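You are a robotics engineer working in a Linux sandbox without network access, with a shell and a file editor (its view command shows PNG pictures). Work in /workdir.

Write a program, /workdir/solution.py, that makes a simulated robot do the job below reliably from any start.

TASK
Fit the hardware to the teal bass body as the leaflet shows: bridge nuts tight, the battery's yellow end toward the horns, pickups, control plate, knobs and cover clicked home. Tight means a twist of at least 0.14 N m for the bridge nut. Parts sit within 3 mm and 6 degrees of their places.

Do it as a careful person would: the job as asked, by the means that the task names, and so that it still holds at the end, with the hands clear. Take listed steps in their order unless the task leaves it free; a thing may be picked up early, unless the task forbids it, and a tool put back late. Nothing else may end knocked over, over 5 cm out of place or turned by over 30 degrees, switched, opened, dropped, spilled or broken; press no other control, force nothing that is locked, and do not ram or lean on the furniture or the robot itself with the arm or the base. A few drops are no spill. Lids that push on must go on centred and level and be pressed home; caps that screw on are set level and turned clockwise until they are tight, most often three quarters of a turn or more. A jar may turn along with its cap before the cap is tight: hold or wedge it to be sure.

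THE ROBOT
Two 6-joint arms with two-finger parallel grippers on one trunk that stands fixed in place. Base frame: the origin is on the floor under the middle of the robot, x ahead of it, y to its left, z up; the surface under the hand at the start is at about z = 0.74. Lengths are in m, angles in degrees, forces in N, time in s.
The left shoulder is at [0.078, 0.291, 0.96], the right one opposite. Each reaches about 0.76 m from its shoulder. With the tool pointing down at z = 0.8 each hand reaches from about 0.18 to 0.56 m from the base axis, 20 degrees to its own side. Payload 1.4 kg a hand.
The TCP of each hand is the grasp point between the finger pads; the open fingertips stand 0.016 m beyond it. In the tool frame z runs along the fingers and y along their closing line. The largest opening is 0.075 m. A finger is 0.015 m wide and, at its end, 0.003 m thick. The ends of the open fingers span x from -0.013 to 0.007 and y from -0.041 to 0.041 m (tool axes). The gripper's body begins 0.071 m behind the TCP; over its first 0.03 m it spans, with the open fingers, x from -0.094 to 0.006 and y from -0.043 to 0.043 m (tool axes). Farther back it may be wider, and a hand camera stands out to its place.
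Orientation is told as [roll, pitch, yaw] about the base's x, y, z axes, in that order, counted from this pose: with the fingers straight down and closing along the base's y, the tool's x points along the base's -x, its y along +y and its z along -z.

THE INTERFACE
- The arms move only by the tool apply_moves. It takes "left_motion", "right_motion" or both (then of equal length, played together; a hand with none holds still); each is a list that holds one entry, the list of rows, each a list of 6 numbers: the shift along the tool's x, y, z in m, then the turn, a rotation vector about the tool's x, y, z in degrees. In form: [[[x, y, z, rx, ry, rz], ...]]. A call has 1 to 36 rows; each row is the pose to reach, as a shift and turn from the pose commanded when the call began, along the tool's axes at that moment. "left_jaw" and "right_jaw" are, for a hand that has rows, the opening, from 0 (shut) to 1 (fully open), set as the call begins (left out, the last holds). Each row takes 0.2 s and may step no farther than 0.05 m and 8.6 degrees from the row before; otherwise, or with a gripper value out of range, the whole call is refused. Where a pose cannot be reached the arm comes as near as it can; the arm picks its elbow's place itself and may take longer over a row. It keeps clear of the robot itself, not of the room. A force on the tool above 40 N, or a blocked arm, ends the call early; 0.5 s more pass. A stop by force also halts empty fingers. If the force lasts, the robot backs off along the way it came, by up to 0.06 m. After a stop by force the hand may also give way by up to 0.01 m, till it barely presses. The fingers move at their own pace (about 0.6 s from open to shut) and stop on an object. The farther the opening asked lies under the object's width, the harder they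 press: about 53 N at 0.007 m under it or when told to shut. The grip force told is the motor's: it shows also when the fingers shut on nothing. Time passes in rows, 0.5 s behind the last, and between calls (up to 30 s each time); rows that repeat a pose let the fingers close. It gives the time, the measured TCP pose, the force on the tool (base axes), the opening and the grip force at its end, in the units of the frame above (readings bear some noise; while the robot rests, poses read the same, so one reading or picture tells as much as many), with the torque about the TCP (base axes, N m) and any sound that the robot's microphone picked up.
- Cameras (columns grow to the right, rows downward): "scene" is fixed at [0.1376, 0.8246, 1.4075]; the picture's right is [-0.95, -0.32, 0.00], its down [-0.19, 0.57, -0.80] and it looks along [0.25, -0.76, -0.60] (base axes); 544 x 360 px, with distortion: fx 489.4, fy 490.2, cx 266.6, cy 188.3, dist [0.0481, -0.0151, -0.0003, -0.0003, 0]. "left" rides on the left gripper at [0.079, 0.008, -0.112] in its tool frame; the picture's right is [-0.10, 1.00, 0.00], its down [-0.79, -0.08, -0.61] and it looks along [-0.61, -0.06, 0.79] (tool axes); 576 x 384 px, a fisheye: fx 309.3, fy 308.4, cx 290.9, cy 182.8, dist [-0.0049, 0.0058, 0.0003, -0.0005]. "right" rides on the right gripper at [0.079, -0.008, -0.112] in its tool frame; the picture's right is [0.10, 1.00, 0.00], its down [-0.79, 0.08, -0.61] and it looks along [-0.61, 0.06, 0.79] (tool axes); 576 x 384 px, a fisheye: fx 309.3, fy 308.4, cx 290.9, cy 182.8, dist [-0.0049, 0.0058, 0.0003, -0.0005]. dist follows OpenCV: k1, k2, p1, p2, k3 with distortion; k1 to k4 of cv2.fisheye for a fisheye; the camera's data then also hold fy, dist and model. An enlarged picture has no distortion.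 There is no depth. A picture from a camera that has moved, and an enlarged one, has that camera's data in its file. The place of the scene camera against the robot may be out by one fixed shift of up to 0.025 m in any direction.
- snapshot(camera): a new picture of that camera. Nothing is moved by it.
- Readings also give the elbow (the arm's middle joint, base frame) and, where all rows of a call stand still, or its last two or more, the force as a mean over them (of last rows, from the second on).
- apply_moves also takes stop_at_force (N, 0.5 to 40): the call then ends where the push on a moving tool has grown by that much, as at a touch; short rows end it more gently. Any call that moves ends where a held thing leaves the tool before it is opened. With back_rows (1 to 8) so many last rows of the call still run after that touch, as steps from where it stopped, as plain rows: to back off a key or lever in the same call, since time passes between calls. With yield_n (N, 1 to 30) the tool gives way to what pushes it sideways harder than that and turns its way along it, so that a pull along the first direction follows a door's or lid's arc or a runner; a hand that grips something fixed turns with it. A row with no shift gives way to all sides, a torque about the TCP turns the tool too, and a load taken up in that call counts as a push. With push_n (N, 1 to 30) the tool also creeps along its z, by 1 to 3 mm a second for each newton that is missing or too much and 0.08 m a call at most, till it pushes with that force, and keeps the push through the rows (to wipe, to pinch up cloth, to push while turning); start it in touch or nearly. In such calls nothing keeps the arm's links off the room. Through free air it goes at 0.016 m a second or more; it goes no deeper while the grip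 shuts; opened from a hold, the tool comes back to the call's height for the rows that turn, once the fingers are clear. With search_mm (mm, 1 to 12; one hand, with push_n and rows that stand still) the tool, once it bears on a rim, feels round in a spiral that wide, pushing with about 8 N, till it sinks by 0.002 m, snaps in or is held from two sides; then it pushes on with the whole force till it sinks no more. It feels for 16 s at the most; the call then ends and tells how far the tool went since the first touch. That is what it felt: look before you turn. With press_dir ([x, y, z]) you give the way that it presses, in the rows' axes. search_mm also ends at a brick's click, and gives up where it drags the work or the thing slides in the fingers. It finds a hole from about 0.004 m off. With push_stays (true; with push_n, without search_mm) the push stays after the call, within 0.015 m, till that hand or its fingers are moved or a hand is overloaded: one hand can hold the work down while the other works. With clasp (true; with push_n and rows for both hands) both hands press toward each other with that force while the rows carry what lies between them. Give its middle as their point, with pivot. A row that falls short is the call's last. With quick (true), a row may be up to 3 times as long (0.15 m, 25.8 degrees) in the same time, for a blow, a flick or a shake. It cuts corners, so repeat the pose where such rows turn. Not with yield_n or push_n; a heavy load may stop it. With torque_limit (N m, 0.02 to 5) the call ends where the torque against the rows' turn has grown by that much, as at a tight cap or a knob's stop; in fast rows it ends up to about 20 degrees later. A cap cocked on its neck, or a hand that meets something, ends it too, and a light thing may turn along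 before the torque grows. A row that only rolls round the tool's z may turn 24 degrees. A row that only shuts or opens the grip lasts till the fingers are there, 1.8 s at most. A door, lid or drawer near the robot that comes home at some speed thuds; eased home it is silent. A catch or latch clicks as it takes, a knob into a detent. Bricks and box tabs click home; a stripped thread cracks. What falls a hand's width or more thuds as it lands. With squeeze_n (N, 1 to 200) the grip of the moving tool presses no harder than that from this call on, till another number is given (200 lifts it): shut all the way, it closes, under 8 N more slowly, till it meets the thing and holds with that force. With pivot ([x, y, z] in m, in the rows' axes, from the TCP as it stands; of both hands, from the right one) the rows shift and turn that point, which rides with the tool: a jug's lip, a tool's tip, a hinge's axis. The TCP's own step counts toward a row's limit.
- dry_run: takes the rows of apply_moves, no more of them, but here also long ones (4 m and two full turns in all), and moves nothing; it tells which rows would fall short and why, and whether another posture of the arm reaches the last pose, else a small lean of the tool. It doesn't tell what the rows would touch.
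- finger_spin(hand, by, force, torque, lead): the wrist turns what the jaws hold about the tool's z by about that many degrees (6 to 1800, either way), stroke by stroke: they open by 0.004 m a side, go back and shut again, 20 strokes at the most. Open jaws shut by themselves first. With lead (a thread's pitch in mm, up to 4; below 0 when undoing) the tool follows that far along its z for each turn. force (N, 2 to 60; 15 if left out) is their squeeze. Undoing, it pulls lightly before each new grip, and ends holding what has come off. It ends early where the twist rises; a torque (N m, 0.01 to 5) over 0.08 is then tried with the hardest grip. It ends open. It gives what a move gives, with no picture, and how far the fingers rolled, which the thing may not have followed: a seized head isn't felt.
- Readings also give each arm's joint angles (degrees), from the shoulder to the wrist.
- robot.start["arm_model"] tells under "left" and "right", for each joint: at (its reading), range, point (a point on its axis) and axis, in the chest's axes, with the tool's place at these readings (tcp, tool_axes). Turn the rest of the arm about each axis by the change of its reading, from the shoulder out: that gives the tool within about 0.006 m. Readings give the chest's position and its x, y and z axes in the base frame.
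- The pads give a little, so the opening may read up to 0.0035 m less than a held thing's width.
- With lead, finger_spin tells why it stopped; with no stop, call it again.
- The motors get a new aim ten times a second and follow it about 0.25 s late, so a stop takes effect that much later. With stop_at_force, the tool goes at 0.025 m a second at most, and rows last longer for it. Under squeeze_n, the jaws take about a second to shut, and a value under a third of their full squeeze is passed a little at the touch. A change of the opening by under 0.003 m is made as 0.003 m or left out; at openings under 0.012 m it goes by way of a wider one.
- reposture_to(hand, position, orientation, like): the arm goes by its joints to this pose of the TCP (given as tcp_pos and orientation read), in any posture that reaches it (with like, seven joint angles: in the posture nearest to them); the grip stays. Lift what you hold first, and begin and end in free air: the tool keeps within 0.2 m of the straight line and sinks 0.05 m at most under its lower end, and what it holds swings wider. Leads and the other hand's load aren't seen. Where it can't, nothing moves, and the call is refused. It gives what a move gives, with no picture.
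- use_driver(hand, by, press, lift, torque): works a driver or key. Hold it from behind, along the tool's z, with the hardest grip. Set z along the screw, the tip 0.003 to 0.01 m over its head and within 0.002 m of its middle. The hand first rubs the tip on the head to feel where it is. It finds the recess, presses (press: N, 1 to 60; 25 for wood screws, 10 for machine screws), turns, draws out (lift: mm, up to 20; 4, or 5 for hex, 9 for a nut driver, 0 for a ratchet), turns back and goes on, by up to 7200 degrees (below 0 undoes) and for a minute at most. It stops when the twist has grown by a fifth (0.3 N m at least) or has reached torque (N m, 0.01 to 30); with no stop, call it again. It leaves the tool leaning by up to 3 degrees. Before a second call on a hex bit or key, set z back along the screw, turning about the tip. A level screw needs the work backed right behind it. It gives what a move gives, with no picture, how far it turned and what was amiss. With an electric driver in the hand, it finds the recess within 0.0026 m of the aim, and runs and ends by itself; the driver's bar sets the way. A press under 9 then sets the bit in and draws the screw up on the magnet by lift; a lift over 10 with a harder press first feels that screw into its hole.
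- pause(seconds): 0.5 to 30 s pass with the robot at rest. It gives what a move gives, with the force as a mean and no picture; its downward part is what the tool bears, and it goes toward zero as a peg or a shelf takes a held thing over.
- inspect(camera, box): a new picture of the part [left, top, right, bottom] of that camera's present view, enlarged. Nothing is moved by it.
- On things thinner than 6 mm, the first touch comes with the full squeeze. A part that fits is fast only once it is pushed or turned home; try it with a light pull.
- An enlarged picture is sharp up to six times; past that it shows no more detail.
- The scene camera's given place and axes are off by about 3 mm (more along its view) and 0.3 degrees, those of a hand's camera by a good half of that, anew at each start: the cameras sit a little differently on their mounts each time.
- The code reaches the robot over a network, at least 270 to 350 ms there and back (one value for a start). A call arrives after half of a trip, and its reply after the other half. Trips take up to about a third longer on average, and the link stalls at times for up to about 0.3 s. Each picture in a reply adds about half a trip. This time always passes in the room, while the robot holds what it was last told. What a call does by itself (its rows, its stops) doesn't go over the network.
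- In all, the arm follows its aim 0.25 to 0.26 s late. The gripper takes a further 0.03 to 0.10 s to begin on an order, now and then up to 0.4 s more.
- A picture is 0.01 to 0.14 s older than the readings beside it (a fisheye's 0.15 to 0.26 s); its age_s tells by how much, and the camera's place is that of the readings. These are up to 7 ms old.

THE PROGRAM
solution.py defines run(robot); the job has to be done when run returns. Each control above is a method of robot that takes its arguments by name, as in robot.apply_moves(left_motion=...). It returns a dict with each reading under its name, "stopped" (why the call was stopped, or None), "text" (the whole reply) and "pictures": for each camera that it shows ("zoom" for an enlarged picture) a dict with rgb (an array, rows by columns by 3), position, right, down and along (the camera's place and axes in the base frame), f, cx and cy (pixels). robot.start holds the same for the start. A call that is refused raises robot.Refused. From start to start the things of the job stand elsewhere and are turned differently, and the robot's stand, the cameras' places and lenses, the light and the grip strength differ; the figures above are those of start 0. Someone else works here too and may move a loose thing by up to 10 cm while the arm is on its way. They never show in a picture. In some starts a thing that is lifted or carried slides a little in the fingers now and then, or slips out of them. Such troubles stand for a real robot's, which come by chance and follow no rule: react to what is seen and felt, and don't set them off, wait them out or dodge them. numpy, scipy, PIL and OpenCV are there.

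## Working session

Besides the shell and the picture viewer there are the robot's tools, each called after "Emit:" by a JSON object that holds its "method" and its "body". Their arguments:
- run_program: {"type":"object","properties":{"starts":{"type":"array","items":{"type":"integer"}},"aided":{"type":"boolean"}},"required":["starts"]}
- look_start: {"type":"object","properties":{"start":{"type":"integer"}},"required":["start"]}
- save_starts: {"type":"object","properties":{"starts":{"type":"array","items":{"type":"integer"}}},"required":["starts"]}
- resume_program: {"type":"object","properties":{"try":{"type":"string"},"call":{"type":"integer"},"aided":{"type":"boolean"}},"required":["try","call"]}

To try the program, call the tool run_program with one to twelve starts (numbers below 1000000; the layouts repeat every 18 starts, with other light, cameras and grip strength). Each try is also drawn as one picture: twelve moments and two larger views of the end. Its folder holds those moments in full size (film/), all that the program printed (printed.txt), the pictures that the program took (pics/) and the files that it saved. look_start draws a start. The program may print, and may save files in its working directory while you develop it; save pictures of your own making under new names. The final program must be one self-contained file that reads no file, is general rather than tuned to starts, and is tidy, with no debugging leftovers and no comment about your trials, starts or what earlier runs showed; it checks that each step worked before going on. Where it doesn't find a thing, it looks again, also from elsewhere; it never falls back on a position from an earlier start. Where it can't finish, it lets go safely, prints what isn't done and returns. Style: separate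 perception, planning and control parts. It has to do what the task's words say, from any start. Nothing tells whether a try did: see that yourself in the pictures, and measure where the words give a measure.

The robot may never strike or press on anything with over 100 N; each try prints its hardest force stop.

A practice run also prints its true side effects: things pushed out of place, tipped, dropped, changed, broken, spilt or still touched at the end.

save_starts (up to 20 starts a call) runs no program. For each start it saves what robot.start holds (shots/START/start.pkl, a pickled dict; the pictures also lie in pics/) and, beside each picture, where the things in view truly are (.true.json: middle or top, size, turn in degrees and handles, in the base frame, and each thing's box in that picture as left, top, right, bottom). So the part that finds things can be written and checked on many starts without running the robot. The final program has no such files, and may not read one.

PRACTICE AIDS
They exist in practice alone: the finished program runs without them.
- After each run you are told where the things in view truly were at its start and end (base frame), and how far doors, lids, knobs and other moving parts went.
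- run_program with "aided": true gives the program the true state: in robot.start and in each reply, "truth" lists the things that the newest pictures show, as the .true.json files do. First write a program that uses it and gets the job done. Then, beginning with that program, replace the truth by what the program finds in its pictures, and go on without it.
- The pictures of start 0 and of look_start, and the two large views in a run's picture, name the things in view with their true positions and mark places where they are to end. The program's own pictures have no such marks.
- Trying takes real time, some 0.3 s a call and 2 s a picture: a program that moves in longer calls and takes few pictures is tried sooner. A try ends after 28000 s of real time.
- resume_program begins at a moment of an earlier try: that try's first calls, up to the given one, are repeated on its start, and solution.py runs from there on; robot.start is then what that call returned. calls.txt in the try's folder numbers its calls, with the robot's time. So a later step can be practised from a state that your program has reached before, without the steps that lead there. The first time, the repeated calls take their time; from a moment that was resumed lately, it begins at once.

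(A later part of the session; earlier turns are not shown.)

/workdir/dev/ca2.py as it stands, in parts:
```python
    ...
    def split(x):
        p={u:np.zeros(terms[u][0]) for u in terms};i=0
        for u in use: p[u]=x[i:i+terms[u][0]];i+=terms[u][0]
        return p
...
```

```bash
cd /workdir && cat src/76_bench.py src/44_parts.py
```

```text
# ======================================================================================
# Control: looking over the workplace
# ======================================================================================

PARKED = np.array([-50.0, -10, 115, 75, 90, 0])


class Bench:
    """What is known of the workplace, and the moves that find it out."""

    def __init__(self, robot):
        self.link = Link(robot)
        self.arms = {hand: Arm(self.link, hand) for hand in HANDS}
        self.rng = np.random.default_rng(0)
        self.body = self.mat = self.bare = None
        self.brink = 0.0
        self.loose, self.fitted, self.last_seen, self.shunned = [], [], {}, []
        self.clutter = Terrain.flat(0).heights

    def settle(self, body, mat):
        """Take over the places of the body and the mat; the fitted parts ride with the body."""
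        body = level(body, BODY_TOP)
        for part in self.fitted:
            part.pose = body @ inverse(self.body) @ part.pose
        self.body, self.mat = body, level(mat, MAT_TOP)
        self.bare = Terrain.around(self.mat, self.body, self.brink)

    def terrain(self, without=(), doubted=0.0):
        """All that is known but these parts, the clutter taken as lower by so much."""
        ground = Terrain(np.maximum(self.bare.heights, self.clutter - doubted), self.shunned)
        return ground.plus([(part.kind.shape, part.pose) for part in self.loose + self.fitted
                            if part not in without])

    def room_for(self, part, doubted):
        """The terrain in which a part is handled; fingers on a saddle pass close by the next."""
        alike = [other for other in self.fitted if other.kind is part.kind is SADDLE]
        return self.terrain([part] + alike, doubted).plus(
            [(SADDLE_CORE, other.pose) for other in alike if other is not part])

    def missing(self, kind, support=0.0):
        return len(kind.seats) - sum(part.kind is kind and part.support > support
                                     for part in self.loose + self.fitted)

    def seated(self, kind, number):
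        return next((part for part in self.fitted if part.kind is kind and part.number == number),
                    None)

    def over_seat(self, part):
        """Whether a part is just above the seat that it is meant for."""
        if part.number is None or self.seated(part.kind, part.number):
            return False
        miss = (part.pose - self.body @ part.kind.seat(part.number))[:3, 3]
        return np.linalg.norm(miss[:2]) < 0.008 and miss[2] < part.kind.entry * MM + 0.02

    def seat(self, part):
        """Note that a part is in its seat."""
        part.pose = self.body @ part.kind.seat(part.number)
        self.fitted.append(part)

    def lose(self, part):
        """Note that a part is no longer where it was thought to be."""
        for parts in (self.loose, self.fitted):
            if part in parts:
                parts.remove(part)
        self.last_seen[part.kind] = part.centre

    def loosen(self, part):
        """Note that a part lies loose about where it was thought to be."""
        self.lose(part)
        self.loose.append(Part(part.kind, part.pose, part.support))

    def use(self, hand, margin=0.012):
        """That arm, with the other one out of its way."""
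        for other in self.arms.values():
            if other.hand != hand and np.abs(other.angles - PARKED).max() > 12:
                other.go(self.terrain(), PARKED, margin=margin)
        return self.arms[hand]

    def set_up(self):
        body = level(self.find_body(), BODY_TOP)
        self.settle(body, guess_mat(body))
        self.calibrate()

    def find_body(self):
        """A first place for the body: from where the hands are, or else by looking around."""
        for arm in self.arms.values():
            fit = sight_body([arm.snapshot()], None, 0, 0)
            if fit:
                return fit.pose
        self.bare = Terrain.flat(TABLE_TOP + 0.12).plus([(PLATFORM, np.eye(4))])
        for hand, reach, inward in product(HANDS, (0.25, 0.33), (45, 10)):
            arm = self.use(hand)
            out = turn(Z, -arm.kinematics.side * inward)
            tool = shift(arm.kinematics.base + 0.03 * Z) @ out @ shift(reach, 0, 0) @ DOWN
            arm.go(self.bare, arm.kinematics.solve(tool), OPEN)
            fit = sight_body([arm.snapshot()], None, 0, 0)
            if fit:
                return fit.pose
        raise Trouble("the bass body is not to be seen")

    def find_body_again(self):
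        """Look whether the body still lies where it did."""
        view = self.look_at(self.body[:3, 3], 0.3, distances=(0.27, 0.34)).snapshot()
        fit = sight_body([view], self.body, 6, 2)
        if fit and gap(fit.pose, self.body)[0] > 0.004:
            self.settle(fit.pose, self.mat)

    def measure_mount(self, arm):
        views = []
        for opening in (0.025, OPEN):
            arm.set_jaw(opening, 4)
            view = arm.enlarge(apply(arm.tool, [(0, y, 0) for y in (-0.04, 0.04)]))
            view.pose, view.blockers = view.local, []
            views.append((view, arm.opening))
        arm.set_mount(fit_mount(views) @ arm.mount)

    def sight_from_afar(self, arm, postures):
        """Look at the body from a posture that is unlike the earlier ones."""
        margin = 0.03 if len(postures) > 1 else 0.05
        targets = apply(self.body, BODY.point[::20])
        q, shown, _ = sight_options(self.bare, arm.kinematics, arm.lens, targets, (0.2, 0.34),
                                    margin, self.rng)
        if not len(q):
            raise Trouble("the body is out of the arm's sight")
        unlike = np.min([np.linalg.norm((q - p) * [0.3, 1, 1, 1, 1, 0.5], axis=1)
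                         for p in postures], 0) if postures else 100 - 30 * travel(arm.angles, q)
        arm.go(self.bare, q[np.argmax(unlike * np.minimum(shown.mean(1), 0.75) ** 3)], OPEN, margin)
        if not postures:
            self.measure_mount(arm)
        postures.append(arm.angles)
        view = arm.snapshot()
        return view, sight_body([view], self.body, *((15, 4) if len(postures) < 3 else (4, 1)))

    def calibrate(self, looks=7):
        """Measure both arms' errors against the body, and find the mat."""
        kinematics = {hand: arm.kinematics for hand, arm in self.arms.items()}
        sightings, views = [], []
        for hand in HANDS:
            arm, postures = self.use(hand, 0.04), []
            for _ in range(looks):
                view, fit = self.sight_from_afar(arm, postures)
                if fit:
                    tool = arm.tool
                    sightings.append(Sighting(hand, arm.joints,
                                              inverse(tool) @ fit.pose, fit.information))
                    views.append((view, inverse(fit.pose) @ view.pose))
                    body, misses = calibrate(kinematics, sightings, self.body)
                    self.settle(body, guess_mat(body))
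        for view, against_body in views:
            view.pose = self.body @ against_body
        views = [view for view, _ in views]
        for hand, arm in self.arms.items():
            own = [view for view in views if view.hand == hand]
            arm.white = mat_colour(own, self.body)
            for view in own:
                view.balance(arm.white)
        mat = fit_mat(views, self.body).pose
        self.brink = find_brink(views, mat, self.body)
        self.settle(self.body, mat)

    def floor(self, top=MAT_TOP):
        """Points up to that level where a part can lie within an arm's reach."""
        places = np.stack(np.mgrid[-0.23:0.36:0.02, -0.52:0.521:0.02, 0:1], -1).reshape(-1, 3)
        points = apply(self.mat, places)
        points[:, 2] = self.bare.height(points) + 0.008
        reach = [np.linalg.norm((points - arm.kinematics.base)[:, :2], axis=1)
                 for arm in self.arms.values()]
        return points[(self.bare.height(points, 0.006) < top + 0.003) & (np.min(reach, 0) < 0.68)
                      & (points[:, 0] > self.brink)]

    def survey(self, points):
        """Views that show these points from near and from above, as far as that can be."""
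        terrain, unseen = self.terrain(doubted=1), np.ones(len(points), bool)
        high = Terrain(np.maximum(terrain.heights, BODY_TOP))
        for hand in sorted(HANDS, key=lambda hand: -travel(self.arms[hand].angles, PARKED)):
            side = self.arms[hand].kinematics.side
            for _ in range(8):
                todo = np.flatnonzero(unseen & (side * points[:, 1] > -0.03))
                if len(todo) < 3:
                    break
                arm = self.arms[hand]
                q, shown, ray = sight_options(terrain, arm.kinematics, arm.lens, points[todo],
                                              (0.22, 0.32), 0.05, self.rng)
                shown &= (np.linalg.norm(ray, axis=2) < 0.4) & (angle(ray, Z) < 50)
                if not len(q) or shown.sum(1).max() < 3:
                    break
                best = np.argmax(shown.sum(1) * (1 - 0.1 * travel(arm.angles, q)))
                self.use(hand).go(high, q[best], OPEN, 0.004)
                unseen[todo[shown[best]]] = False
                yield arm.snapshot()

    def look_at(self, point, size, earlier=(), axis=Z, distances=(0.19, 0.25)):
        """Bring a camera near a point: away from the earlier views, and facing along the axis."""
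        terrain = self.terrain(doubted=0.015)
        high = Terrain(np.maximum(terrain.heights, BODY_TOP))
        targets = point + np.array(list(product((0, -1, 1), (0, -1, 1), [0]))) * size / 3
        targets[:, 2] = np.clip(terrain.height(targets), point[2] + 0.004, point[2] + 0.05)

        def remoteness(arm):
            parked = np.abs(arm.angles - PARKED).max() < 12
            return np.linalg.norm((point - arm.kinematics.base)[:2]) + 0.08 * parked

        for (margin, count, least), arm in product(((0.035, 2500, 6), (0.02, 25000, 1)),
                                                   sorted(self.arms.values(), key=remoteness)):
            q, shown, ray = sight_options(terrain, arm.kinematics, arm.lens, targets, distances,
                                          margin, self.rng, count)
            if (shown[:, 0] & (shown.mean(1) > 0.3 + least / 15)).sum() >= least:
                ray = unit(ray[:, 0])
                unlike = np.min([angle(ray, view.eye - point) for view in earlier]
                                + [np.full(len(q), 50)], 0)
                worth = (8 * shown.mean(1) + 2 * shown[:, 0] - 0.3 * travel(arm.angles, q)
                         - np.abs(angle(ray, Z) - 28) / 30 + unlike / 25
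                         + 2 * np.minimum(np.abs(ray @ axis), 0.5))
                self.use(arm.hand).go(high, q[worth.argmax()], OPEN, 0.004)
                return arm
        raise Trouble("no camera can look there")

    def grounds(self, view, points):
        """The view spread over the levels on which these points lie."""
        high = points[:, 2] > BODY_TOP
        return ([Ground(view, self.mat, self.body, self.brink)] if not high.all() else []) + (
            [BodyTop(view, self.body)] if high.any() else [])

    def find_parts(self, points, kinds=LEAFLET_ORDER, support=0.5):
        """Look over these points, and then closely at each patch that may be a missing part."""
        blobs = [blob for view in self.survey(points) for ground in self.grounds(view, points)
                 for blob in ground.blobs(self.loose + self.fitted)]

        def order(blob):
            outside = -within_mat(apply(inverse(self.mat), blob.point)) - blob.length / 2
            return np.ceil(max(outside, 0) / 0.02), blob.point[1] > 0, blob.cut, -blob.length

        seen = []
        for blob in sorted(blobs, key=order):
            known = any(part.covers(blob.point[None], 0.011) for part in self.loose)
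            again = any(np.linalg.norm(blob.point - other.point) < 0.012
                        and blob.length < 1.5 * other.length for other in seen)
            wanted = any(kind in kinds and self.missing(kind, support) > 0 for kind in blob.kinds())
            near = np.linalg.norm(points - blob.point, axis=1).min() < 0.05 + blob.length / 2
            if wanted and near and not (known and blob.length < 0.14 or again):
                seen.append(blob)
                with suppress(Trouble):
                    self.examine(blob)

    def comb(self, kind):
        """Try for a part all over the body, whose hollows and fittings may disguise its colour."""
        terrain, last = self.terrain(doubted=1), self.last_seen.get(kind, 0)
        places = np.stack(np.mgrid[-0.2:0.21:0.025, -0.125:0.13:0.025, 0:1], -1).reshape(-1, 3)
        spots = apply(self.body, places)
        spots[:, 2] = terrain.height(spots) + 0.008
        spots = spots[spots[:, 2] > HOLLOW_FLOOR]
        while len(spots) and self.missing(kind):
            plain = np.abs(spots[:, 2] - 0.008 - BODY_TOP) < MM
            first = spots[np.argmin(np.linalg.norm(spots - last, axis=1) + plain)]
            close = np.linalg.norm((spots - first)[:, :2], axis=1) < 0.04
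            with suppress(Trouble):
                view = self.look_at(first, 0.06).enlarge(spots[close], 0.5 * kind.size + 0.012)
                part = self.adopt([recognise(kind, [view], spot, 0.015, terrain)
                                   for spot in spots[close]])
                if part:
                    return self.study(part)
            spots = spots[~close]

    def seek(self, kind):
        """A loose part of this kind; a missing one is sought near its last place, then all over."""
        floor = self.floor(BODY_TOP)
        away = np.linalg.norm((floor - self.last_seen.get(kind, np.inf))[:, :2], axis=1)
        for search in (lambda: None, lambda: self.find_parts(floor[away < 0.13], [kind], 0.0),
                       lambda: self.find_parts(floor, [kind], 0.0), lambda: self.comb(kind)):
            search()
            parts = [part for part in self.loose if part.kind is kind]
            if parts:
                return min(parts, key=lambda part: (not part.studied, angle(part.pose[:3, 2], Z)))
        raise Missing(f"a {kind.name} is not to be found")

    def adopt(self, findings):
        """Take the best credible finding that no known part explains, and note it as a part."""
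        fresh = [finding for finding in findings if finding.credible and not any(
            part.covers(finding.core, 0.0) for part in self.loose + self.fitted)]
        if not fresh:
            return None
        best = max(fresh, key=lambda finding: finding.evidence)
        findings.remove(best)
        astray = max(-within_mat(apply(inverse(self.mat), best.pose[:3, 3])) - 0.03, 0)
        new = Part(best.kind, grounded(best.kind, best.pose), max(best.support - 2 * astray, 0.1))
        self.loose.append(new)
        if self.missing(best.kind) < 0:
            self.loose.remove(min((part for part in self.loose if part.kind is best.kind),
                                  key=lambda part: part.support))
        return new

    def examine(self, blob):
        """Note the parts that an enlarged picture shows where this patch was."""
        half = max(blob.length / 2, 0.025) + 0.03
        view = self.look_at(blob.point, blob.length).enlarge(blob.point[None], half)
        (ground,), tried, found = self.grounds(view, blob.point[None]), [], []
        while True:
            terrain = self.terrain(doubted=1)
            patches = [patch for patch in ground.blobs(self.loose + self.fitted)
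                       if np.linalg.norm(patch.point - blob.point) < half - 0.015]
            for patch in patches:
                for kind in patch.kinds():
                    if not any(kind is other and np.linalg.norm(patch.point - point) < 0.006
                               for other, point in tried):
                        tried.append((kind, patch.point))
                        found.append(recognise(kind, [view], patch.point, patch.span(kind),
                                               terrain))
            if not self.adopt(found):
                return

    def study(self, part):
        """Look at a part from several sides; note how it lies and what stands around it."""
        kind, zooms, wides, terrain = part.kind, [], [], self.terrain([part], 1)
        while len(zooms) < 4:
            arm = self.look_at(part.centre, kind.size, zooms, part.pose[:3, 2])
            zooms.append(arm.enlarge(part.centre[None], 0.6 * kind.size + 0.019))
            wides.append(arm.snapshot())
            if len(zooms) > 1:
                found = recognise(kind, zooms[-3:], part.centre, max(0.01, kind.size / 4), terrain)
                plain = (gap(flattened(kind, found.pose), np.eye(4))[1] < 4
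                         and within_mat(apply(inverse(self.mat), part.hull)).min() > 0.02)
                if found.sureness > 0.5 and (len(zooms) > 2 or found.credible and plain):
                    break
        if not found.credible:
            self.lose(part)
            raise Trouble(f"the {kind.name} is not where it was")
        part.pose, part.studied = grounded(kind, found.pose), True
        for view, pose in zip(wides[-3:], found.poses):
            view.pose = shift(part.centre - apply(pose, kind.middle)) @ view.pose
        self.map_clutter(part.centre, wides[-3:])

    def map_clutter(self, centre, views, half=0.11):
        grid = Terrain.GRID
        window = tuple(slice(*ends) for ends in zip(grid.index(centre - half),
                                                    grid.index(centre + half)))
        places = grid.points(0)[window]
        grounds = [Ground(view, self.mat, self.body, self.brink) for view in views]
        heights = carve(grounds, self.loose, places)
        shaded = self.bare.height(places, 0.03) > MAT_TOP + 0.02
        self.clutter[window] = np.where(shaded, 0, heights)


@dataclass(eq=False)
class Kind:
    """One sort of hardware. Its frame stands at the middle of its underside when it is fitted.

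    seats: its places in the body's frame (x, y, z in mm).
    entry: how far above its seat it begins to enter (mm).
    let_go: how far above its seat it is far enough in to be let go (mm).
    grips: the ways to hold it, each a closing line, a width and points between the pads (mm).
    faces: its directions that can point up when it lies at rest.
    twins: the turns that leave it looking the same.
    aliases: the turns about its middle that only the marks on its top tell apart.
    clicks: whether it has to be pressed until it clicks.
    host: the part on which it sits, if that is not the body.
    """
    name: str
    shape: Shape
    seats: list
    entry: float
    let_go: float
    grips: list
    faces: list
    twins: np.ndarray
    round: bool = False
    aliases: np.ndarray = field(default_factory=lambda: turns(1))
    clicks: bool = False
    host: "Kind" = None

    @cached_property
    def size(self):
        return np.linalg.norm(np.ptp(self.shape.hull, axis=0))

    @cached_property
    def middle(self):
        return (self.shape.hull.min(0) + self.shape.hull.max(0)) / 2

    def turn_between(self, poses, pose):
        """By how many degrees poses differ from another one, as far as that can be told."""
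        if self.round:
            return angle(poses[..., :3, 2], pose[:3, 2])
        trace = np.einsum("...ij,tij->...t", poses[..., :3, :3], (pose @ self.twins)[:, :3, :3])
        return np.degrees(np.arccos(np.clip((trace.max(-1) - 1) / 2, -1, 1)))

    def seat(self, number, height=0.0):
        return shift(np.array(self.seats[number], float) * MM + height * Z)


def turns(count):
    return turn(Z, np.arange(count) * 360 / count)


def spots(diameter, xs, ys, height, material, weight):
    return [Mark(layers(circle(diameter, x, y, 12), height), material, weight)
            for x in xs for y in ys]


def underside(diameter, material):
    return Mark(layers(circle(diameter, sides=12)[::-1], 0), material, normal=(0, 0, -1))


def pickup(name, length, material, poles, x):
    core = layers(rounded(length - 2.6, 87.5, 2.3), 1.3, 30.8)
    shape = Shape([Solid(core, material, 1.3)],
                  spots(6, poles, STRINGS, 32.4, "spot" if material == "black" else "any", 0.7),
                  creases=0.3 if material == "black" else 0.2)
    grips = [(X, length, [(0, y, z) for y, z in ((0, 16), (0, 25), (22, 16), (22, 24))]),
             (Z, 32, [(0, y, 16) for y in (0, 22)])]
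    return Kind(name, shape, [(x, 0, -20)], 20, 6, grips, [Z, -Z, X, Y], turns(2),
                aliases=turn(Y, [0, 180]), clicks=True)


STRINGS = (-28.5, -9.5, 9.5, 28.5)
SHAFTS = (-40, 0, 40)

WIDE_PICKUP = pickup("wide pickup", 36, "black", (-8, 8), -55.5)
SLIM_PICKUP = pickup("slim pickup", 20, "cream", (0,), 24.5)
BRIDGE = Kind(
    "bridge",
    Shape([Solid(layers(rounded(26, 130, 3.2), 0, 11), "chrome"),
           Solid(layers(rounded(35, 80, 3.2, -17.5), 0, 11), "chrome")],
          spots(7, (0,), (-54, 54), 11, "black", 2) + spots(5.8, (-26,), STRINGS, 11, "black", 2)
          + [Mark(layers(rounded(17, 15.5, 0, 0, y), 11), weight=0.5) for y in STRINGS]),
    [(-135.5, 0, 0)], STUD_HEIGHT, 3, [(X, 48, [(-11, 0, 6.5), (-11, 0, 8)])], [Z], turns(1))
NUT = Kind(
    "bridge nut",
    Shape([Solid(layers(circle(23.7), 4.2, 13.8), "black"),
           Solid(layers(circle(13.8), 0, 4.2), "black")],
          spots(6.6, (0,), (0,), 14, "any", 1.5) + [underside(d, "any") for d in (8.3, 13.4)],
          step=1, creases=1),
    [(x, y, 11) for x, y in STUDS], STUD_HEIGHT - 11, 0,
    [(Y, 23.7, [(0, 0, 9), (0, 0, 6)]), (Z, 13.8, [(0, 0, 6.9)])], [Z, -Z, X], turns(24),
    round=True, host=BRIDGE)
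SADDLE = Kind(
    "saddle",
    Shape([Solid(brick(15.8, 14.35, 0, 20, 0.8), "brass", 0.8)],
          [Mark(layers(rounded(14.2, 2.3), 20))], step=1, creases=0.15),
    [(-135.5, y, 4) for y in STRINGS], 7, 3,
    [(X, 15.8, [(0, 0, 10), (0, 0, 14)]), (Y, 14.35, [(0, 0, 10)]), (Z, 20, [(0, 0, 10)])],
    [Z, -Z, X, Y], turns(2), aliases=turn(Y, [0, 0, 180, 180]) @ turn(Z, [0, 90, 0, 90]),
    host=BRIDGE)
SADDLE_CORE = Shape([Solid(brick(6, 14.35, 0, 20))], step=20)
PLATE = Kind(
    "control plate",
    Shape([Solid(layers(rounded(122, 29.8, 7.7), 19.6, 22.2), "chrome"),
           Solid(layers(rounded(108, 22, 4.5), 0, 19.6), "steel")]
          + [Solid(layers(circle(10.5, x, 0, 12), 22.2, 24.3), "chrome") for x in SHAFTS]
          + [Solid(layers(circle(5.8, x, 0, 12), 24.3, 36.1), "brass") for x in SHAFTS]),
    [(-85.5, -100, -19.6)], 19.6, 8,
    [(Y, 29.8, [(0, 0, 21)]), (X, 45.8, [(20, 0, 30)]), (Z, 22.2, [(20, 0, 11.1)])],
    [Z, unit([0, 19.6, 3.9])], turns(2), clicks=True)
KNOB = Kind(
    "knob",
    Shape([Solid(layers(circle(19.1), 0, 12.3), "black"),
           Solid(np.vstack([layers(circle(19.05), 12.3, 15.4), layers(circle(15.8), 17.1),
                            layers(circle(11), 18.5), layers(circle(4), 19)]), "chrome")],
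          [underside(7.4, "any")], step=1),
    [(-85.5 + x, -100, 5) for x in SHAFTS], 11.5, 6,
    [(Y, 19, [(0, 0, 8)]), (Z, 19, [(0, 0, 9.5)])], [Z, -Z, X], turns(24), round=True,
    clicks=True, host=PLATE)
BATTERY = Kind(
    "battery",
    Shape([Solid(brick(33.5, 17, 0, 26, 0.7, -7.25), "blue", 0.7),
           Solid(brick(11.8, 17, 0, 26, 0.7, 15.4), "yellow", 0.7)]
          + [Solid([(x, y, z + dz) for y, dz in circle(7, sides=12) for x in (21.3, 24)], "chrome")
             for z in (6.75, 19.25)], step=1.5),
    [(*BOX, -20)], 28, 18,
    [(Y, 17, [(-1, 0, z) for z in (5, 13, 21)]), (X, 48, [(0, 0, 19.25), (0, 0, 6.75)]),
     (Z, 26, [(-1, 0, 13)])],
    [Z, Y, X], np.array([np.eye(4), shift(0, 0, 0.026) @ turn(X, 180)]))
COVER = Kind(
    "battery cover",
    Shape([Solid(brick(63, 31.5, 0, 8), "black"),
           Solid(brick(63.2, 31.7, 8, 12.1, 1.1), "black", 1.1)],
          [Mark(layers(rounded(57.3, 25.9)[::-1], 0), normal=(0, 0, -1))], step=1.5),
    [(*BOX, 0)], 8, 4,
    [(line, width, [(0, 0, z) for z in (3, 6, 9)]) for line, width in ((Y, 31.5), (X, 63))],
    [Z, -Z, Y], turns(2), clicks=True)

LEAFLET_ORDER = (WIDE_PICKUP, SLIM_PICKUP, BRIDGE, NUT, SADDLE, PLATE, KNOB, BATTERY, COVER)


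@dataclass(eq=False)
class Part:
    """One piece of hardware, its pose in the base frame and how well pictures bore that out.

    Once it is put in, it has a seat's number; it is fast when it has clicked or is tight, and
    home when it has also been seen at its right height.
    """
    kind: Kind
    pose: np.ndarray
    support: float = 1.0
    studied: bool = False
    number: int = None
    fast: bool = False
    home: bool = False

    @property
    def centre(self):
        return apply(self.pose, self.kind.middle)

    @property
    def hull(self):
        return apply(self.pose, self.kind.shape.hull)

    def covers(self, points, margin):
        """Whether any of these points lies in the part or within so far of it."""
        return (self.kind.shape.depth(apply(inverse(self.pose), points)) > -margin).any()
```

```bash
cd /workdir && cat src/70_control.py src/56_recognise.py
```

```text
# ======================================================================================
# Control: one arm with its hand and camera
# ======================================================================================

class Link:
    """The robot, its latest readings and the snaps that it has heard."""

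    def __init__(self, robot):
        self.robot, self.readings, self.snaps = robot, robot.start, 0

    def call(self, control, **arguments):
        try:
            reply = getattr(self.robot, control)(**arguments)
        except self.robot.Refused as refusal:
            raise Trouble(f"{control} was refused: {refusal}") from None
        if "left_tcp_pos" in reply:
            self.readings = reply
        self.snaps += any(line.startswith("heard") and ("snap" in line or "click" in line)
                          for line in reply["text"].splitlines())
        return reply


class Arm:
    """Moves are given as true poses or angles. The soft joints trail their command by a lead."""

    PLAY = np.array([0.18, 0.42, 0.12, 0.2, 0.28, 0.18])

    def __init__(self, link, hand):
        self.link, self.hand = link, hand
        self.kinematics = Kinematics(link.robot.start, hand)
        self.mount, self.white = np.eye(4), np.ones(3)
        self.lead = np.zeros(6)
        self.load = self.lens = None
        self.first = link.robot.start["pictures"][hand]
        self.set_mount(np.eye(4))

    def reading(self, name):
        return np.array(self.link.readings[f"{self.hand}_{name}"], float)

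    @property
    def read(self):
        pose = shift(self.reading("tcp_pos"))
        pose[:3, :3] = Rotation.from_euler("xyz", self.reading("orientation"), True).as_matrix()
        return pose @ DOWN

    @property
    def joints(self):
        q, told = self.kinematics.ideal.solve(self.read), np.delete(self.reading("joint angles"), 2)
        return q if np.abs(q - told).max() < 1 else told

    @property
    def angles(self):
        q = self.joints
        return q + self.kinematics.error(q)

    @property
    def tool(self):
        return self.kinematics.forward(self.angles)

    @property
    def opening(self):
        return float(self.reading("width"))

    def set_mount(self, mount):
        """Take over how the camera truly sits, against the place that is told for it."""
        start, self.link.readings = self.link.readings, self.link.robot.start
        self.mount = mount
        self.lens = self.view(self.first)
        self.lens.pose = self.lens.local
        self.link.readings = start

    def view(self, picture):
        view = View(picture)
        view.hand, view.read, view.white = self.hand, self.read, self.white
        view.local = self.mount @ inverse(view.read) @ view.pose
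        view.pose = self.tool @ view.local
        view.blockers = [(shape, inverse(view.local) @ pose)
                         for shape, pose in hand_solids(self.opening)]
        return view

    def snapshot(self):
        return self.view(self.link.call("snapshot", camera=self.hand)["pictures"][self.hand])

    def enlarge(self, points, border=0.0):
        """An enlarged picture of these points and so much around them."""
        tool = self.tool
        local = apply(inverse(tool), points)
        pixels = self.lens.project(local)
        low, high, size = pixels.min(0), pixels.max(0), self.lens.size
        half = 0.55 * (high - low).max() + border * self.lens.scale(local.mean(0))
        half = int(np.clip(half, size[0] / 12, size[1] / 2 - 2))
        x, y = np.clip((low + high) / 2, half, size - half - 1).astype(int).tolist()
        reply = self.link.call("inspect", camera=self.hand,
                               box=[x - half, y - half, x + half, y + half])
        return self.view(reply["pictures"]["zoom"])

    def send(self, rows, rehearse=False, **options):
        motion = {f"{self.hand}_motion": [np.round(rows, 6).tolist()]}
        if rehearse and "fall short" in self.link.call("dry_run", **motion)["text"]:
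            raise Trouble(f"the {self.hand} arm would fall short")
        return self.link.call("apply_moves", **motion, **options)

    def set_jaw(self, opening, rows=2, squeeze=200):
        jaw = {f"{self.hand}_jaw": float(np.clip(opening / OPEN, 0, 1))}
        self.send(np.zeros((rows, 6)), squeeze_n=squeeze, **jaw)

    def commands(self, way):
        """Joint commands for a sequence of true angles, each leading by the joints' friction."""
        reads = np.vstack([self.joints, self.kinematics.reading(np.asarray(way))])
        if not np.isfinite(reads).all():
            raise Trouble("a pose is out of reach")
        leads = [np.clip(self.lead, -self.PLAY, self.PLAY)]
        for step in np.diff(reads, axis=0):
            edge = np.sign(step) * self.PLAY
            leads.append(edge + (leads[-1] - edge) * np.exp(-np.abs(step) / 0.2))
        return np.vstack([reads[0] + self.lead, (reads + leads)[1:]])

    def follow(self, way, stride=0.04, sweep=7.5, settle=2, bearing=False, **options):
        """Pass through a close sequence of true angles, in rows of at most that size.

        Unless the tool is bearing on something, what it falls short is put down to the arm's sag,
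        and a stop is trouble.
        """
        commands, forward = self.commands(way), self.kinematics.ideal.forward
        poses = forward(commands)
        cost = [max(d / stride, a / sweep, 1e-9) for d, a in map(gap, poses, poses[1:])]
        run = np.r_[0, np.cumsum(cost)]
        marks = np.linspace(0, run[-1], 1 + int(np.ceil(run[-1])))[1:]
        origin, poses = poses[0], list(forward(np.stack(
            [np.interp(marks, run, column) for column in commands.T], -1)))
        while True:
            count = next((k for k, pose in enumerate(poses)
                          if k >= 36 - settle or gap(origin, pose)[1] > 150), len(poses))
            rows = [twist(inverse(origin) @ pose) for pose in poses[:count]]
            origin, poses = poses[count - 1], poses[count:]
            reply = self.send(rows + rows[-1:] * (0 if poses else settle), **options)
            if reply["stopped"] or not poses:
                break
        self.lead = (commands[-1] - self.joints) * (not reply["stopped"])
        if not bearing or "out of reach" in reply["text"]:
            self.lead = np.clip(self.lead, -self.PLAY, self.PLAY)
        if reply["stopped"] and not bearing:
            raise Trouble(f"the {self.hand} arm was stopped: {reply['stopped']}")
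        return reply

    def glide(self, *targets, stride=0.015, **options):
        """Move the tool straight from one of these poses to the next."""
        poses = []
        for start, target in zip((self.tool,) + targets, targets):
            move = twist(inverse(start) @ target)
            count = 2 + int(max(np.linalg.norm(move[:3]) / 0.01, np.linalg.norm(move[3:]) / 3))
            poses += [start @ untwist(share * move) for share in np.linspace(0, 1, count)[1:]]
        return self.follow(self.kinematics.solve(np.array(poses)), stride, **options)

    def settle_at(self, target, within=0.0007, tries=5):
        """Correct the pose until the readings tell that the tool is there."""
        for count in range(tries):
            tool = self.tool
            miss = (target - tool)[:3, 3] * [1, 1, 0.5]
            if np.linalg.norm(miss) < within and gap(tool, target)[1] < 0.8:
                break
            share = 1.0 if count == 0 else 0.8
            self.glide(tool @ untwist(share * twist(inverse(tool) @ target)))

    def bear_down(self, tool, point, force):
        """Keep this pose and press straight down at a point, by leading each soft joint."""
        return self.follow(self.kinematics.pressing(tool[None], point[None], force), 0.008, 2.5, 3,
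                           bearing=True, rehearse=force > 5)

    def relax(self):
        """Stop pressing, and stay where the tool is."""
        self.glide(self.tool, stride=0.012, bearing=True)

    def rise(self, height):
        self.glide(hovering(self.tool, height))

    def is_clear(self, terrain, margin):
        return arm_fits(terrain, self.kinematics, self.angles[None], self.opening, margin,
                        self.load, -9)[0]

    def descend(self, tool):
        """Come straight down to a pose, step by step, as long as nothing holds the hand up."""
        height = max((self.tool - tool)[2, 3], MM)
        for left in np.linspace(height, 0, 2 + int(height / 0.028))[1:]:
            self.glide(hovering(tool, left), stride=0.006, bearing=True)
            if gap(self.tool, hovering(tool, left))[0] > 0.007:
                raise Trouble(f"the {self.hand} hand is held up on its way down")
        if gap(self.tool, tool)[0] > 0.0015:
            self.glide(tool, stride=0.006, bearing=True)

    def back_off(self, terrain, margin=0.015):
        """Draw the hand up until it is so far from the terrain."""
        for _ in range(4):
            if self.is_clear(terrain, margin):
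                break
            tools = np.array([hovering(self.tool, 0.025), self.tool @ shift(0, 0, -0.025),
                              shift(0.018, 0, 0.018) @ self.tool])
            q = self.kinematics.solve(tools)
            worth = (np.minimum(self.kinematics.slack(q), 2.5)
                     + allowed(self.kinematics, np.nan_to_num(q), self.opening))
            with suppress(Trouble):
                self.glide(tools[worth.argmax()])

    def go(self, terrain, goal, opening=None, margin=0.012):
        """Travel to these true angles, clear of the terrain."""
        if not np.isfinite(goal).all():
            raise Trouble("a pose is out of reach")
        self.back_off(terrain, 0.006)
        if opening is not None and abs(opening - self.opening) > 0.003:
            self.set_jaw(opening)
        for room in (margin, margin / 3):
            way = plan_route(terrain, self.kinematics, self.angles, goal, self.opening, self.load,
                             room)
            if way:
                self.follow(np.vstack([between(a, b) for a, b in zip(way, way[1:])]))
                return
        raise Trouble(f"no clear way for the {self.hand} arm")


# ======================================================================================
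# Perception: telling which part lies where, and how
# ======================================================================================

class EdgeMap:
    """A picture spread over a level, as the strength of its edges in twelve directions."""

    BINS = 12

    def __init__(self, view, centre, half, cell):
        self.view, self.centre, self.cell = view, centre, cell
        self.half = int(half / cell)
        run = np.arange(-self.half, self.half + 1) * cell
        points = centre + np.stack(np.meshgrid(run, run, [0], indexing="ij"), -1)[:, :, 0]
        pixels = view.project(points)
        octave = int(np.clip(np.log2(1.5 * cell * view.scale(centre)), 0, 3))
        image = sample(view.smooth(octave), pixels)
        self.shown = (((pixels > 3) & (pixels < view.size - 4)).all(-1)
                      & (sample(view.clear().astype(np.float32), pixels) > 0.9))
        dx, dy = np.gradient(image, axis=(0, 1))
        xx, yy, xy = (dx * dx).mean(2), (dy * dy).mean(2), (dx * dy).mean(2)
        size, direction = np.sqrt(xx + yy), 0.5 * np.arctan2(2 * xy, xx - yy)
        strength = size ** 2 / (size ** 2 + (1.2 + 0.03 * image.mean(2)) ** 2)
        cells = np.stack(np.indices(size.shape)[::-1], -1)
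        across = np.stack([np.sin(direction), np.cos(direction)], -1)
        strength *= self.shown & (size >= np.maximum(sample(size, cells + across),
                                                     sample(size, cells - across)))
        self.layers = []
        for k in range(self.BINS):
            layer = (strength * np.cos(direction - k * np.pi / self.BINS) ** 8).astype(np.float32)
            for radius, share in ((3, 0.85), (3, 0.6)):
                layer = np.maximum(layer, share * cv2.dilate(layer, np.ones((radius, radius))))
            self.layers.append(np.where(self.shown, layer - 0.35, 0))
        self.layers = np.array(self.layers, np.float32)

    def best_shift(self, shape, pose, span):
        """The best score of the shape within so far of this pose, and the shift that has it."""
        eye = self.view.eye
        edges = shape.edges(apply(inverse(pose), eye))
        edges = edges[slice(None, None, max(1, len(edges.weight) // 90))]
        points = apply(pose, np.vstack([edges.points, edges.points + 1e-4 * edges.along]))
        flat = eye + (points - eye) * (self.centre[2] - eye[2]) / (points[:, 2:] - eye[2])
        flat, ahead = ((flat - self.centre)[:, :2] / self.cell + self.half).reshape(2, -1, 2)
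        bins = np.round((heading(ahead - flat) + 90) / 180 * self.BINS).astype(int) % self.BINS
        reach, side = int(span / self.cell), 2 * self.half + 1
        steps = np.arange(-reach, reach + 1)
        row, column = np.clip(np.round(flat).astype(int), reach, side - 1 - reach).T
        windows = np.lib.stride_tricks.sliding_window_view(self.layers, (len(steps),) * 2, (1, 2))
        score = np.tensordot(edges.weight / edges.weight.sum(),
                             windows[bins, row - reach, column - reach], 1)
        i, j = np.unravel_index(score.argmax(), score.shape)
        return score[i, j], np.array([steps[i], steps[j], 0]) * self.cell


@cache
def attitudes(kind, leaning):
    """Ways in which a part can lie: on its faces or, if it may lean, also tipped from them."""
    ups = np.array(kind.faces)
    if leaning:
        tips = turn(Z, np.arange(0, 360, 90)) @ turn(X, 24)
        ups = np.vstack([ups] + [(swing(Z, up) @ tips)[:, :3, 2] for up in ups])
    if kind.round:
        tilts = np.arange(0, 181, 22.5) if leaning else angle(ups, Z)
        ups = turn(Y, np.unique(tilts))[:, :3, 2]
    step = np.clip(0.35 / kind.shape.reach, 5, 15)
    found = np.zeros((0, 4, 4))
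    for pose in np.vstack([turn(Z, np.arange(0, 360, step)) @ swing(up, Z) for up in ups]):
        if (kind.turn_between(found, pose) > 3).all():
            found = np.concatenate([found, pose[None]])
    return found


def lay_down(kind, attitude, place):
    """The pose of a part that lies in this attitude with its middle over a point of the ground."""
    lowest = apply(attitude, kind.shape.hull - kind.middle)[:, 2].min()
    return shift(place - lowest * Z) @ attitude @ shift(-kind.middle)


def grounded(kind, pose):
    """This pose, moved up or down onto the table, the mat or the body if it is that near to one."""
    levels = np.array([TABLE_TOP, MAT_TOP, HOLLOW_FLOOR, BODY_TOP])
    drops = apply(pose, kind.shape.hull)[:, 2].min() - levels
    drop = min(drops, key=abs)
    return shift(0, 0, -drop) @ pose if abs(drop) < 0.005 or drops[0] < 0 else pose


def scan_poses(maps, kind, choices, span, ground, count, apart):
    """The best of these attitudes, so many degrees apart, each as a pose for every edge map."""
    tries = []
    for attitude in choices:
        pose = lay_down(kind, attitude, ground * Z)
        middle, total, poses = apply(pose, kind.middle), 0.0, []
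        for edges in maps:
            ray = edges.centre - edges.view.eye
            on_ray = edges.centre + ray * (middle[2] - edges.centre[2]) / ray[2]
            aimed = shift(on_ray - middle) @ pose
            score, move = edges.best_shift(kind.shape, aimed, span)
            total += score / len(maps)
            poses.append(shift(move) @ aimed)
        tries.append((total, poses))
    best = []
    for _, poses in sorted(tries, key=lambda entry: -entry[0]):
        if all(kind.turn_between(poses[0], other[0]) > apart for other in best):
            best.append(poses)
        if len(best) == count:
            break
    return best


def fit_views(kind, poses, views, prior, blockers):
    """Fit a part to views whose places are each a little off, from its pose in each of them.

    Returns the common pose, how sure that is, and each view's own fit.
    """
    pivot = np.mean([apply(pose, kind.middle) for pose in poses], 0)
    guess = shift(pivot) @ spin(poses[0]) @ shift(-kind.middle)
    play, degrees = np.linalg.inv(doubt(1.5, 0.3)), np.repeat([1, 180 / np.pi], 3)
    for spans in ((3, 2), (1.5, 1)):
        total, pull, centres = prior.copy(), np.zeros(6), []
        for view, start in zip(views, poses):
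            fit = fit_shape(kind.shape, guess, [view], prior, spans, pivot, blockers, start)
            own = twist(shift(-pivot) @ fit.pose @ inverse(guess) @ shift(pivot)) / degrees
            damping = np.linalg.inv(np.eye(6) + fit.information @ play)
            total += damping @ fit.information
            pull += damping @ (fit.information + prior) @ own
            centres.append(apply(fit.pose, kind.middle))
        move = np.linalg.solve(total, pull) * degrees
        common = shift(pivot) @ untwist(move) @ shift(-pivot) @ guess
        poses = [shift(centre) @ spin(common) @ shift(-kind.middle) for centre in centres]
    fits = [fit_shape(kind.shape, pose, [view], doubt(1, 0.7), (1, 0.8), apply(pose, kind.middle),
                      blockers) for view, pose in zip(views, poses)]
    return common, total, fits


def tones(view, points, octave=0):
    """Brightness, warmth and greenness (logarithms) with which these points show."""
    red, green, blue = np.moveaxis(np.log(sample(view.smooth(octave), view.project(points)) + 4),
                                   -1, 0)
    return (red + green + blue) / 3, red - blue, green - (red + blue) / 2


# The brightness against the ground, the warmth and the greenness that each material can show.
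TONES = {"black": ((-3, -0.12), (-0.35, 0.8), (-0.07, 0.16)),
         "cream": ((-0.45, 1.2), (-0.2, 0.4), (0.005, 0.11)),
         "brass": ((-2, 1.5), (0.3, 3), (0.12, 1)), "yellow": ((-2, 1), (0.3, 3), (0.12, 1)),
         "blue": ((-2, 0.5), (-1.5, -0.25), (-0.35, -0.06)),
         "chrome": ((-1, 1.5), (-0.4, 0.8), (-0.1, 0.13)),
         "steel": ((-1, 1), (-0.35, 0.5), (-0.08, 0.08))}


def colour_match(view, kind, pose, blockers, floor=0.0):
    """The share of a part's faces that show their material's colour, the worst counting most."""
    points, owner = kind.shape.faces(apply(inverse(pose), view.eye))
    points = apply(pose, points)
    ring = apply(pose, kind.middle) + layers(circle(kind.size + 0.016), -0.01)
    ring[:, 2] = ring[:, 2].clip(floor)
    shown, ring = view.shows(points, 3, blockers), ring[view.shows(ring, 3, blockers)]
    if shown.sum() < 8 or not len(ring):
        return 0.0
    light, warm, _ = tones(view, ring)
    seen = np.array(tones(view, points[shown])).T - [np.median(light + 0.6 * (warm < -0.3)), 0, 0]
    materials = np.array([solid.material for solid in kind.shape.solids])[owner[shown]]
    limits = np.array([TONES[material] for material in materials])
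    right = ((seen > limits[..., 0]) & (seen < limits[..., 1])).all(1)
    return min((right[materials == m].sum() + 1) / ((materials == m).sum() + 1) for m in materials)


def markedness(view, kind, pose):
    """How plainly the top shows its marks: above zero if they are there, below if it is blank."""
    lines = MM * np.vstack([np.linspace(mark.points, np.roll(mark.points, 1, 0), 12).reshape(-1, 3)
                            for mark in kind.shape.marks])
    facing = unit(apply(inverse(pose), view.eye) - lines.mean(0))[2]
    if facing < 0.25:
        return 0.0
    half = np.ptp(kind.shape.hull, axis=0)[:2] / 2 - (1.5 + 0.5 / facing) * MM
    grid = np.stack(np.meshgrid(*(np.arange(-h, h, 0.3 * MM) for h in half), lines[:1, 2],
                                indexing="ij"), -1)[:, :, 0]
    if view.shows(apply(pose, lines)).mean() < 0.9:
        return 0.0
    patch = np.log(sample(view.smooth(0), view.project(apply(pose, grid))) + 10)
    slope = np.gradient(cv2.GaussianBlur(patch, (0, 0), 1.2), axis=1)
    busy = ((slope - cv2.GaussianBlur(slope, (0, 0), 6)) ** 2).sum(2) + 1e-9
    near = cKDTree(lines).query(grid)[0] < MM
    ratio = busy[near].mean() / busy[~near & near.any(1)[:, None]].mean()
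    return np.clip(np.log(ratio) - 0.8, -0.8, 1.2)


@dataclass(eq=False)
class Finding:
    """A part as some views show it. Evidence is the length of edge (m) that speaks for it."""
    kind: Kind
    pose: np.ndarray
    views: list
    poses: list
    support: float
    colour: float
    evidence: float
    sureness: float = np.inf

    @property
    def credible(self):
        return self.support > 0.45 and self.colour > 0.4 and self.evidence > 0.45 * self.kind.size

    @property
    def core(self):
        """Points well within the part."""
        return apply(self.pose, (self.kind.shape.skin + self.kind.middle) / 2)

    def settle_alias(self):
        """Of the poses with the same outline, take the one that puts the marks where they are."""
        middle = self.kind.middle
        aliases = shift(middle) @ self.kind.aliases @ shift(-middle)
        if len(aliases) > 1:
            scores = np.array([sum(markedness(view, self.kind, pose @ alias)
                                   for view, pose in zip(self.views, self.poses))
                               for alias in aliases])
            best = np.argmax(scores + 0.1 * (np.arange(len(scores)) == 0))
            upright = aliases[:, 2, 2] * aliases[best, 2, 2] > 0
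            self.sureness = scores[best] - scores[~upright].max()
            self.pose = self.pose @ aliases[best]
            self.poses = [pose @ aliases[best] for pose in self.poses]


def weigh(kind, poses, views, prior, terrain, top):
    """Fit a part, and judge the result; it should rest on the terrain, at that level at most."""
    blockers = [(terrain, np.eye(4), 0.0)]
    pose, _, fits = fit_views(kind, poses, views, prior, blockers)
    length = sum(fit.length for fit in fits)
    borne = sum(fit.length * fit.support for fit in fits)
    colour = max(colour_match(view, kind, fit.pose, blockers) for view, fit in zip(views, fits))
    hull = apply(pose, kind.shape.hull)
    grounds = np.minimum(terrain.height(hull, 0.004), top)
    afloat = max((hull[:, 2] - grounds).min(), TABLE_TOP - hull[:, 2].min(), 0)
    likely = min(1, 0.3 + colour) / (1 + (afloat / 0.012) ** 4)
    return Finding(kind, pose, views, [fit.pose for fit in fits],
                   min(fit.support for fit in fits), colour,
                   likely * (borne - 0.3 * length) / len(views))


NUDGES = turn(np.array(list(product((-7, 0, 7), repeat=3))))


def recognise(kind, views, point, span, terrain):
    """The pose near a point in which a part of this kind best explains the views."""
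    top = BODY_TOP if point[2] > BODY_TOP - 0.005 else MAT_TOP
    if max(top, HOLLOW_FLOOR - MM) < terrain.height(point) < point[2]:
        top = terrain.height(point)
    grounds = terrain.height(point + layers(circle(kind.size / 2 + 2 * span, sides=8), 0))
    grounds = np.clip(grounds, TABLE_TOP if top == MAT_TOP else top, top)
    ground, even = (grounds.min() + grounds.max()) / 2, grounds.min() > top - 0.002
    maps = [EdgeMap(view, view.ground(view.project(point), ground + 0.012),
                    span + 0.62 * kind.size + 0.01, max(0.55 * MM, kind.size / 110))
            for view in views]

    def best_of(choices, count, apart, rotation):
        prior = doubt((10, 10, 3 if even else 6), rotation)
        return max((weigh(kind, poses, views, prior, terrain, top)
                    for poses in scan_poses(maps, kind, choices, span, ground, count, apart)),
                   key=lambda finding: finding.evidence)

    best = best_of(attitudes(kind, False), 4, 12, (1, 1, 8))
    if best.support < (0.5 if even else 0.72) and best.colour > 0.15:
        leaning = best_of(attitudes(kind, True), 5, 25, 12)
        nudged = best_of(NUDGES @ spin(leaning.pose), 3, 5, 6)
        best = max(best, leaning, nudged, key=lambda f: f.evidence * (1 if f is best else 0.9))
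    best.settle_alias()
    return best
```

```bash
cd /workdir && cat dev/mo2.py; cat > dev/pl.py <<'E'
import sys,glob,os,re
r=sys.argv[1];a,b=int(sys.argv[2]),int(sys.argv[3])
calls={int(l.split()[0]):l.split() for l in open(f'/workdir/runs/{r}/calls.txt') if l[0].isdigit()}
ps=sorted(int(os.path.basename(f).split('_')[0]) for f in glob.glob(f'/workdir/runs/{r}/pics/*.png'))
print(' '.join('%d%s'%(n,'s' if calls[n][3]=='snapshot' else '') for n in ps if a<=n<=b and n in calls))
E
python3 dev/pl.py 051_start127 700 1900; python3 dev/pl.py 051_start131 1300 1700; head -5 runs/051_start127/calls.txt; ls runs/051_start127/pics | head -8
```

```text
import sys,glob,cv2,numpy as np
fs=[f for p in sys.argv[3:] for f in sorted(glob.glob(p))];n=int(sys.argv[1]);s=int(sys.argv[2])
ims=[]
for f in fs:
    i=cv2.imread(f);k=s/max(i.shape[:2]);i=cv2.resize(i,None,fx=k,fy=k,interpolation=cv2.INTER_AREA);o=np.zeros((s,s,3),np.uint8);o[:i.shape[0],:i.shape[1]]=i[:s,:s];ims.append(o)
while len(ims)%n: ims.append(ims[0]*0)
cv2.imwrite('/tmp/a.png',np.vstack([np.hstack(ims[i:i+n]) for i in range(0,len(ims),n)]));print(len(fs))
768 770 771 774 775 778 785 787 794 799 801 808 814 821s 826 833 839 841 842 845 846 849 855 857 863 870 878 880 881 883 884 887 893 895 900 906 913 920 928 935 942 949 956 963 970 977 984 992s 999 1006 1013 1020 1027 1034 1041 1047 1058 1062 1063 1066 1067 1070 1076 1078 1085 1091 1098 1105 1112 1119 1127 1134 1141 1146 1153 1160s 1167 1174 1181 1188 1195 1203s 1210 1216 1228 1232 1233 1236 1237 1240 1247 1249 1255 1258 1264 1266 1267 1271 1272 1275 1281 1283 1290 1296 1298 1305 1311 1318s 1324 1326 1328s 1330s 1344 1346 1348 1352 1354 1355 1357 1358 1360 1361 1365 1367 1370 1372 1374 1376 1378 1380 1382 1385 1388 1390 1392 1395 1398 1400 1402 1404 1407 1409 1411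 1413 1415 1417 1419 1421 1423 1426 1429 1432 1435 1438 1441 1443 1445 1448 1450 1452 1454 1458 1462 1464s 1466s 1471s 1473 1475 1477 1479 1481 1483 1485 1487 1489 1493 1495 1497s 1499 1501 1503 1505 1507 1509 1511 1513 1515 1517 1519 1521 1523 1525 1527 1529 1531 1536 1538 1540 1544 1547 1549 1551 1553 1555 1557 1559 1561 1563 1565 1567 1570 1573 1575 1578 1580 1582 1584 1586 1588 1590 1592 1594 1598 1602 1604 1606s 1608s 1610 1613 1615 1617 1619 1621s 1623s 1625s 1627 1629 1631 1633s 1637 1639 1641 1643 1645 1647 1649 1651 1653 1655 1657 1659 1661 1663 1666 1668 1670 1672 1674 1676 1680 1682 1686 1690 1694 1696 1698 1700 1703 1705 1708 1710 1713 1717 1719s 1721 1723 1725 1727 1731 1733s 1735 1737 1739 1741 1743s 1746s 1748s 1751s 1754s 1757 1760s 1762s 1765 1767 1769 1771 1773 1776 1779 1780 1782 1783 1786 1787 1792 1795 1797 1799 1801 1803 1805 1807 1809 1812 1814 1816 1819 1822 1824 1827 1830 1832 1834s 1836 1839 1841 1843 1845 1847 1849 1851 1853 1855 1857 1859 1861 1863 1865 1867 1869 1871 1873 1875 1877 1879 1881 1884 1887 1890 1892 1894 1898
1306 1314 1316 1320 1326 1333 1341 1348 1355 1362 1369 1376 1383 1390 1397 1404 1411 1426 1430 1431 1433 1434 1436 1437 1440 1458 1459 1461 1462 1466 1472 1474 1484 1490 1492 1497 1503 1515 1519 1520 1523s 1524 1527 1532 1534s 1543s 1550 1552s 1556s 1562 1571 1573 1576 1578 1583 1585 1586 1589 1590 1592 1593 1597 1599 1602 1605 1610 1612 1614 1617 1619 1621 1623 1625 1628 1630 1632 1634 1636 1639 1641 1643 1645 1647 1650 1654s 1657 1659 1662 1666 1668s 1670 1672 1674 1676 1678 1682s 1684s 1686 1689 1692s 1694s 1696s 1699
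1 0.2 s snapshot
2 1.2 s snapshot
3 4.4 s apply_moves
4 7.5 s apply_moves
5 9.7 s apply_moves
000_left.json
000_left.png
000_right.json
000_right.png
000_scene.json
000_scene.png
001_left.json
001_left.png
```

```bash
cd /workdir && ls runs/051_start127/pics | grep -E "^(82[0-9]|99[0-9]|13[12][0-9])_.*png"; sed -n '819,823p' runs/051_start127/calls.txt; cd runs/051_start127/pics; python3 /workdir/dev/mo2.py 6 250 $(for n in 893 895 900 906 913 920 928 935 942 949 956 963 970 977 984 992 999 1006 1013 1020 1027 1034 1041 1047; do ls ${n}_*.png; done)
```

```text
1311_zoom.png
1318_zoom.png
1324_zoom.png
1326_zoom.png
1328_zoom.png
821_zoom.png
826_zoom.png
992_zoom.png
999_zoom.png
819 1814.4 s apply_moves
820 1814.7 s inspect
821 1815.2 s snapshot
822 1818.4 s apply_moves
823 1823.7 s apply_moves
24
```

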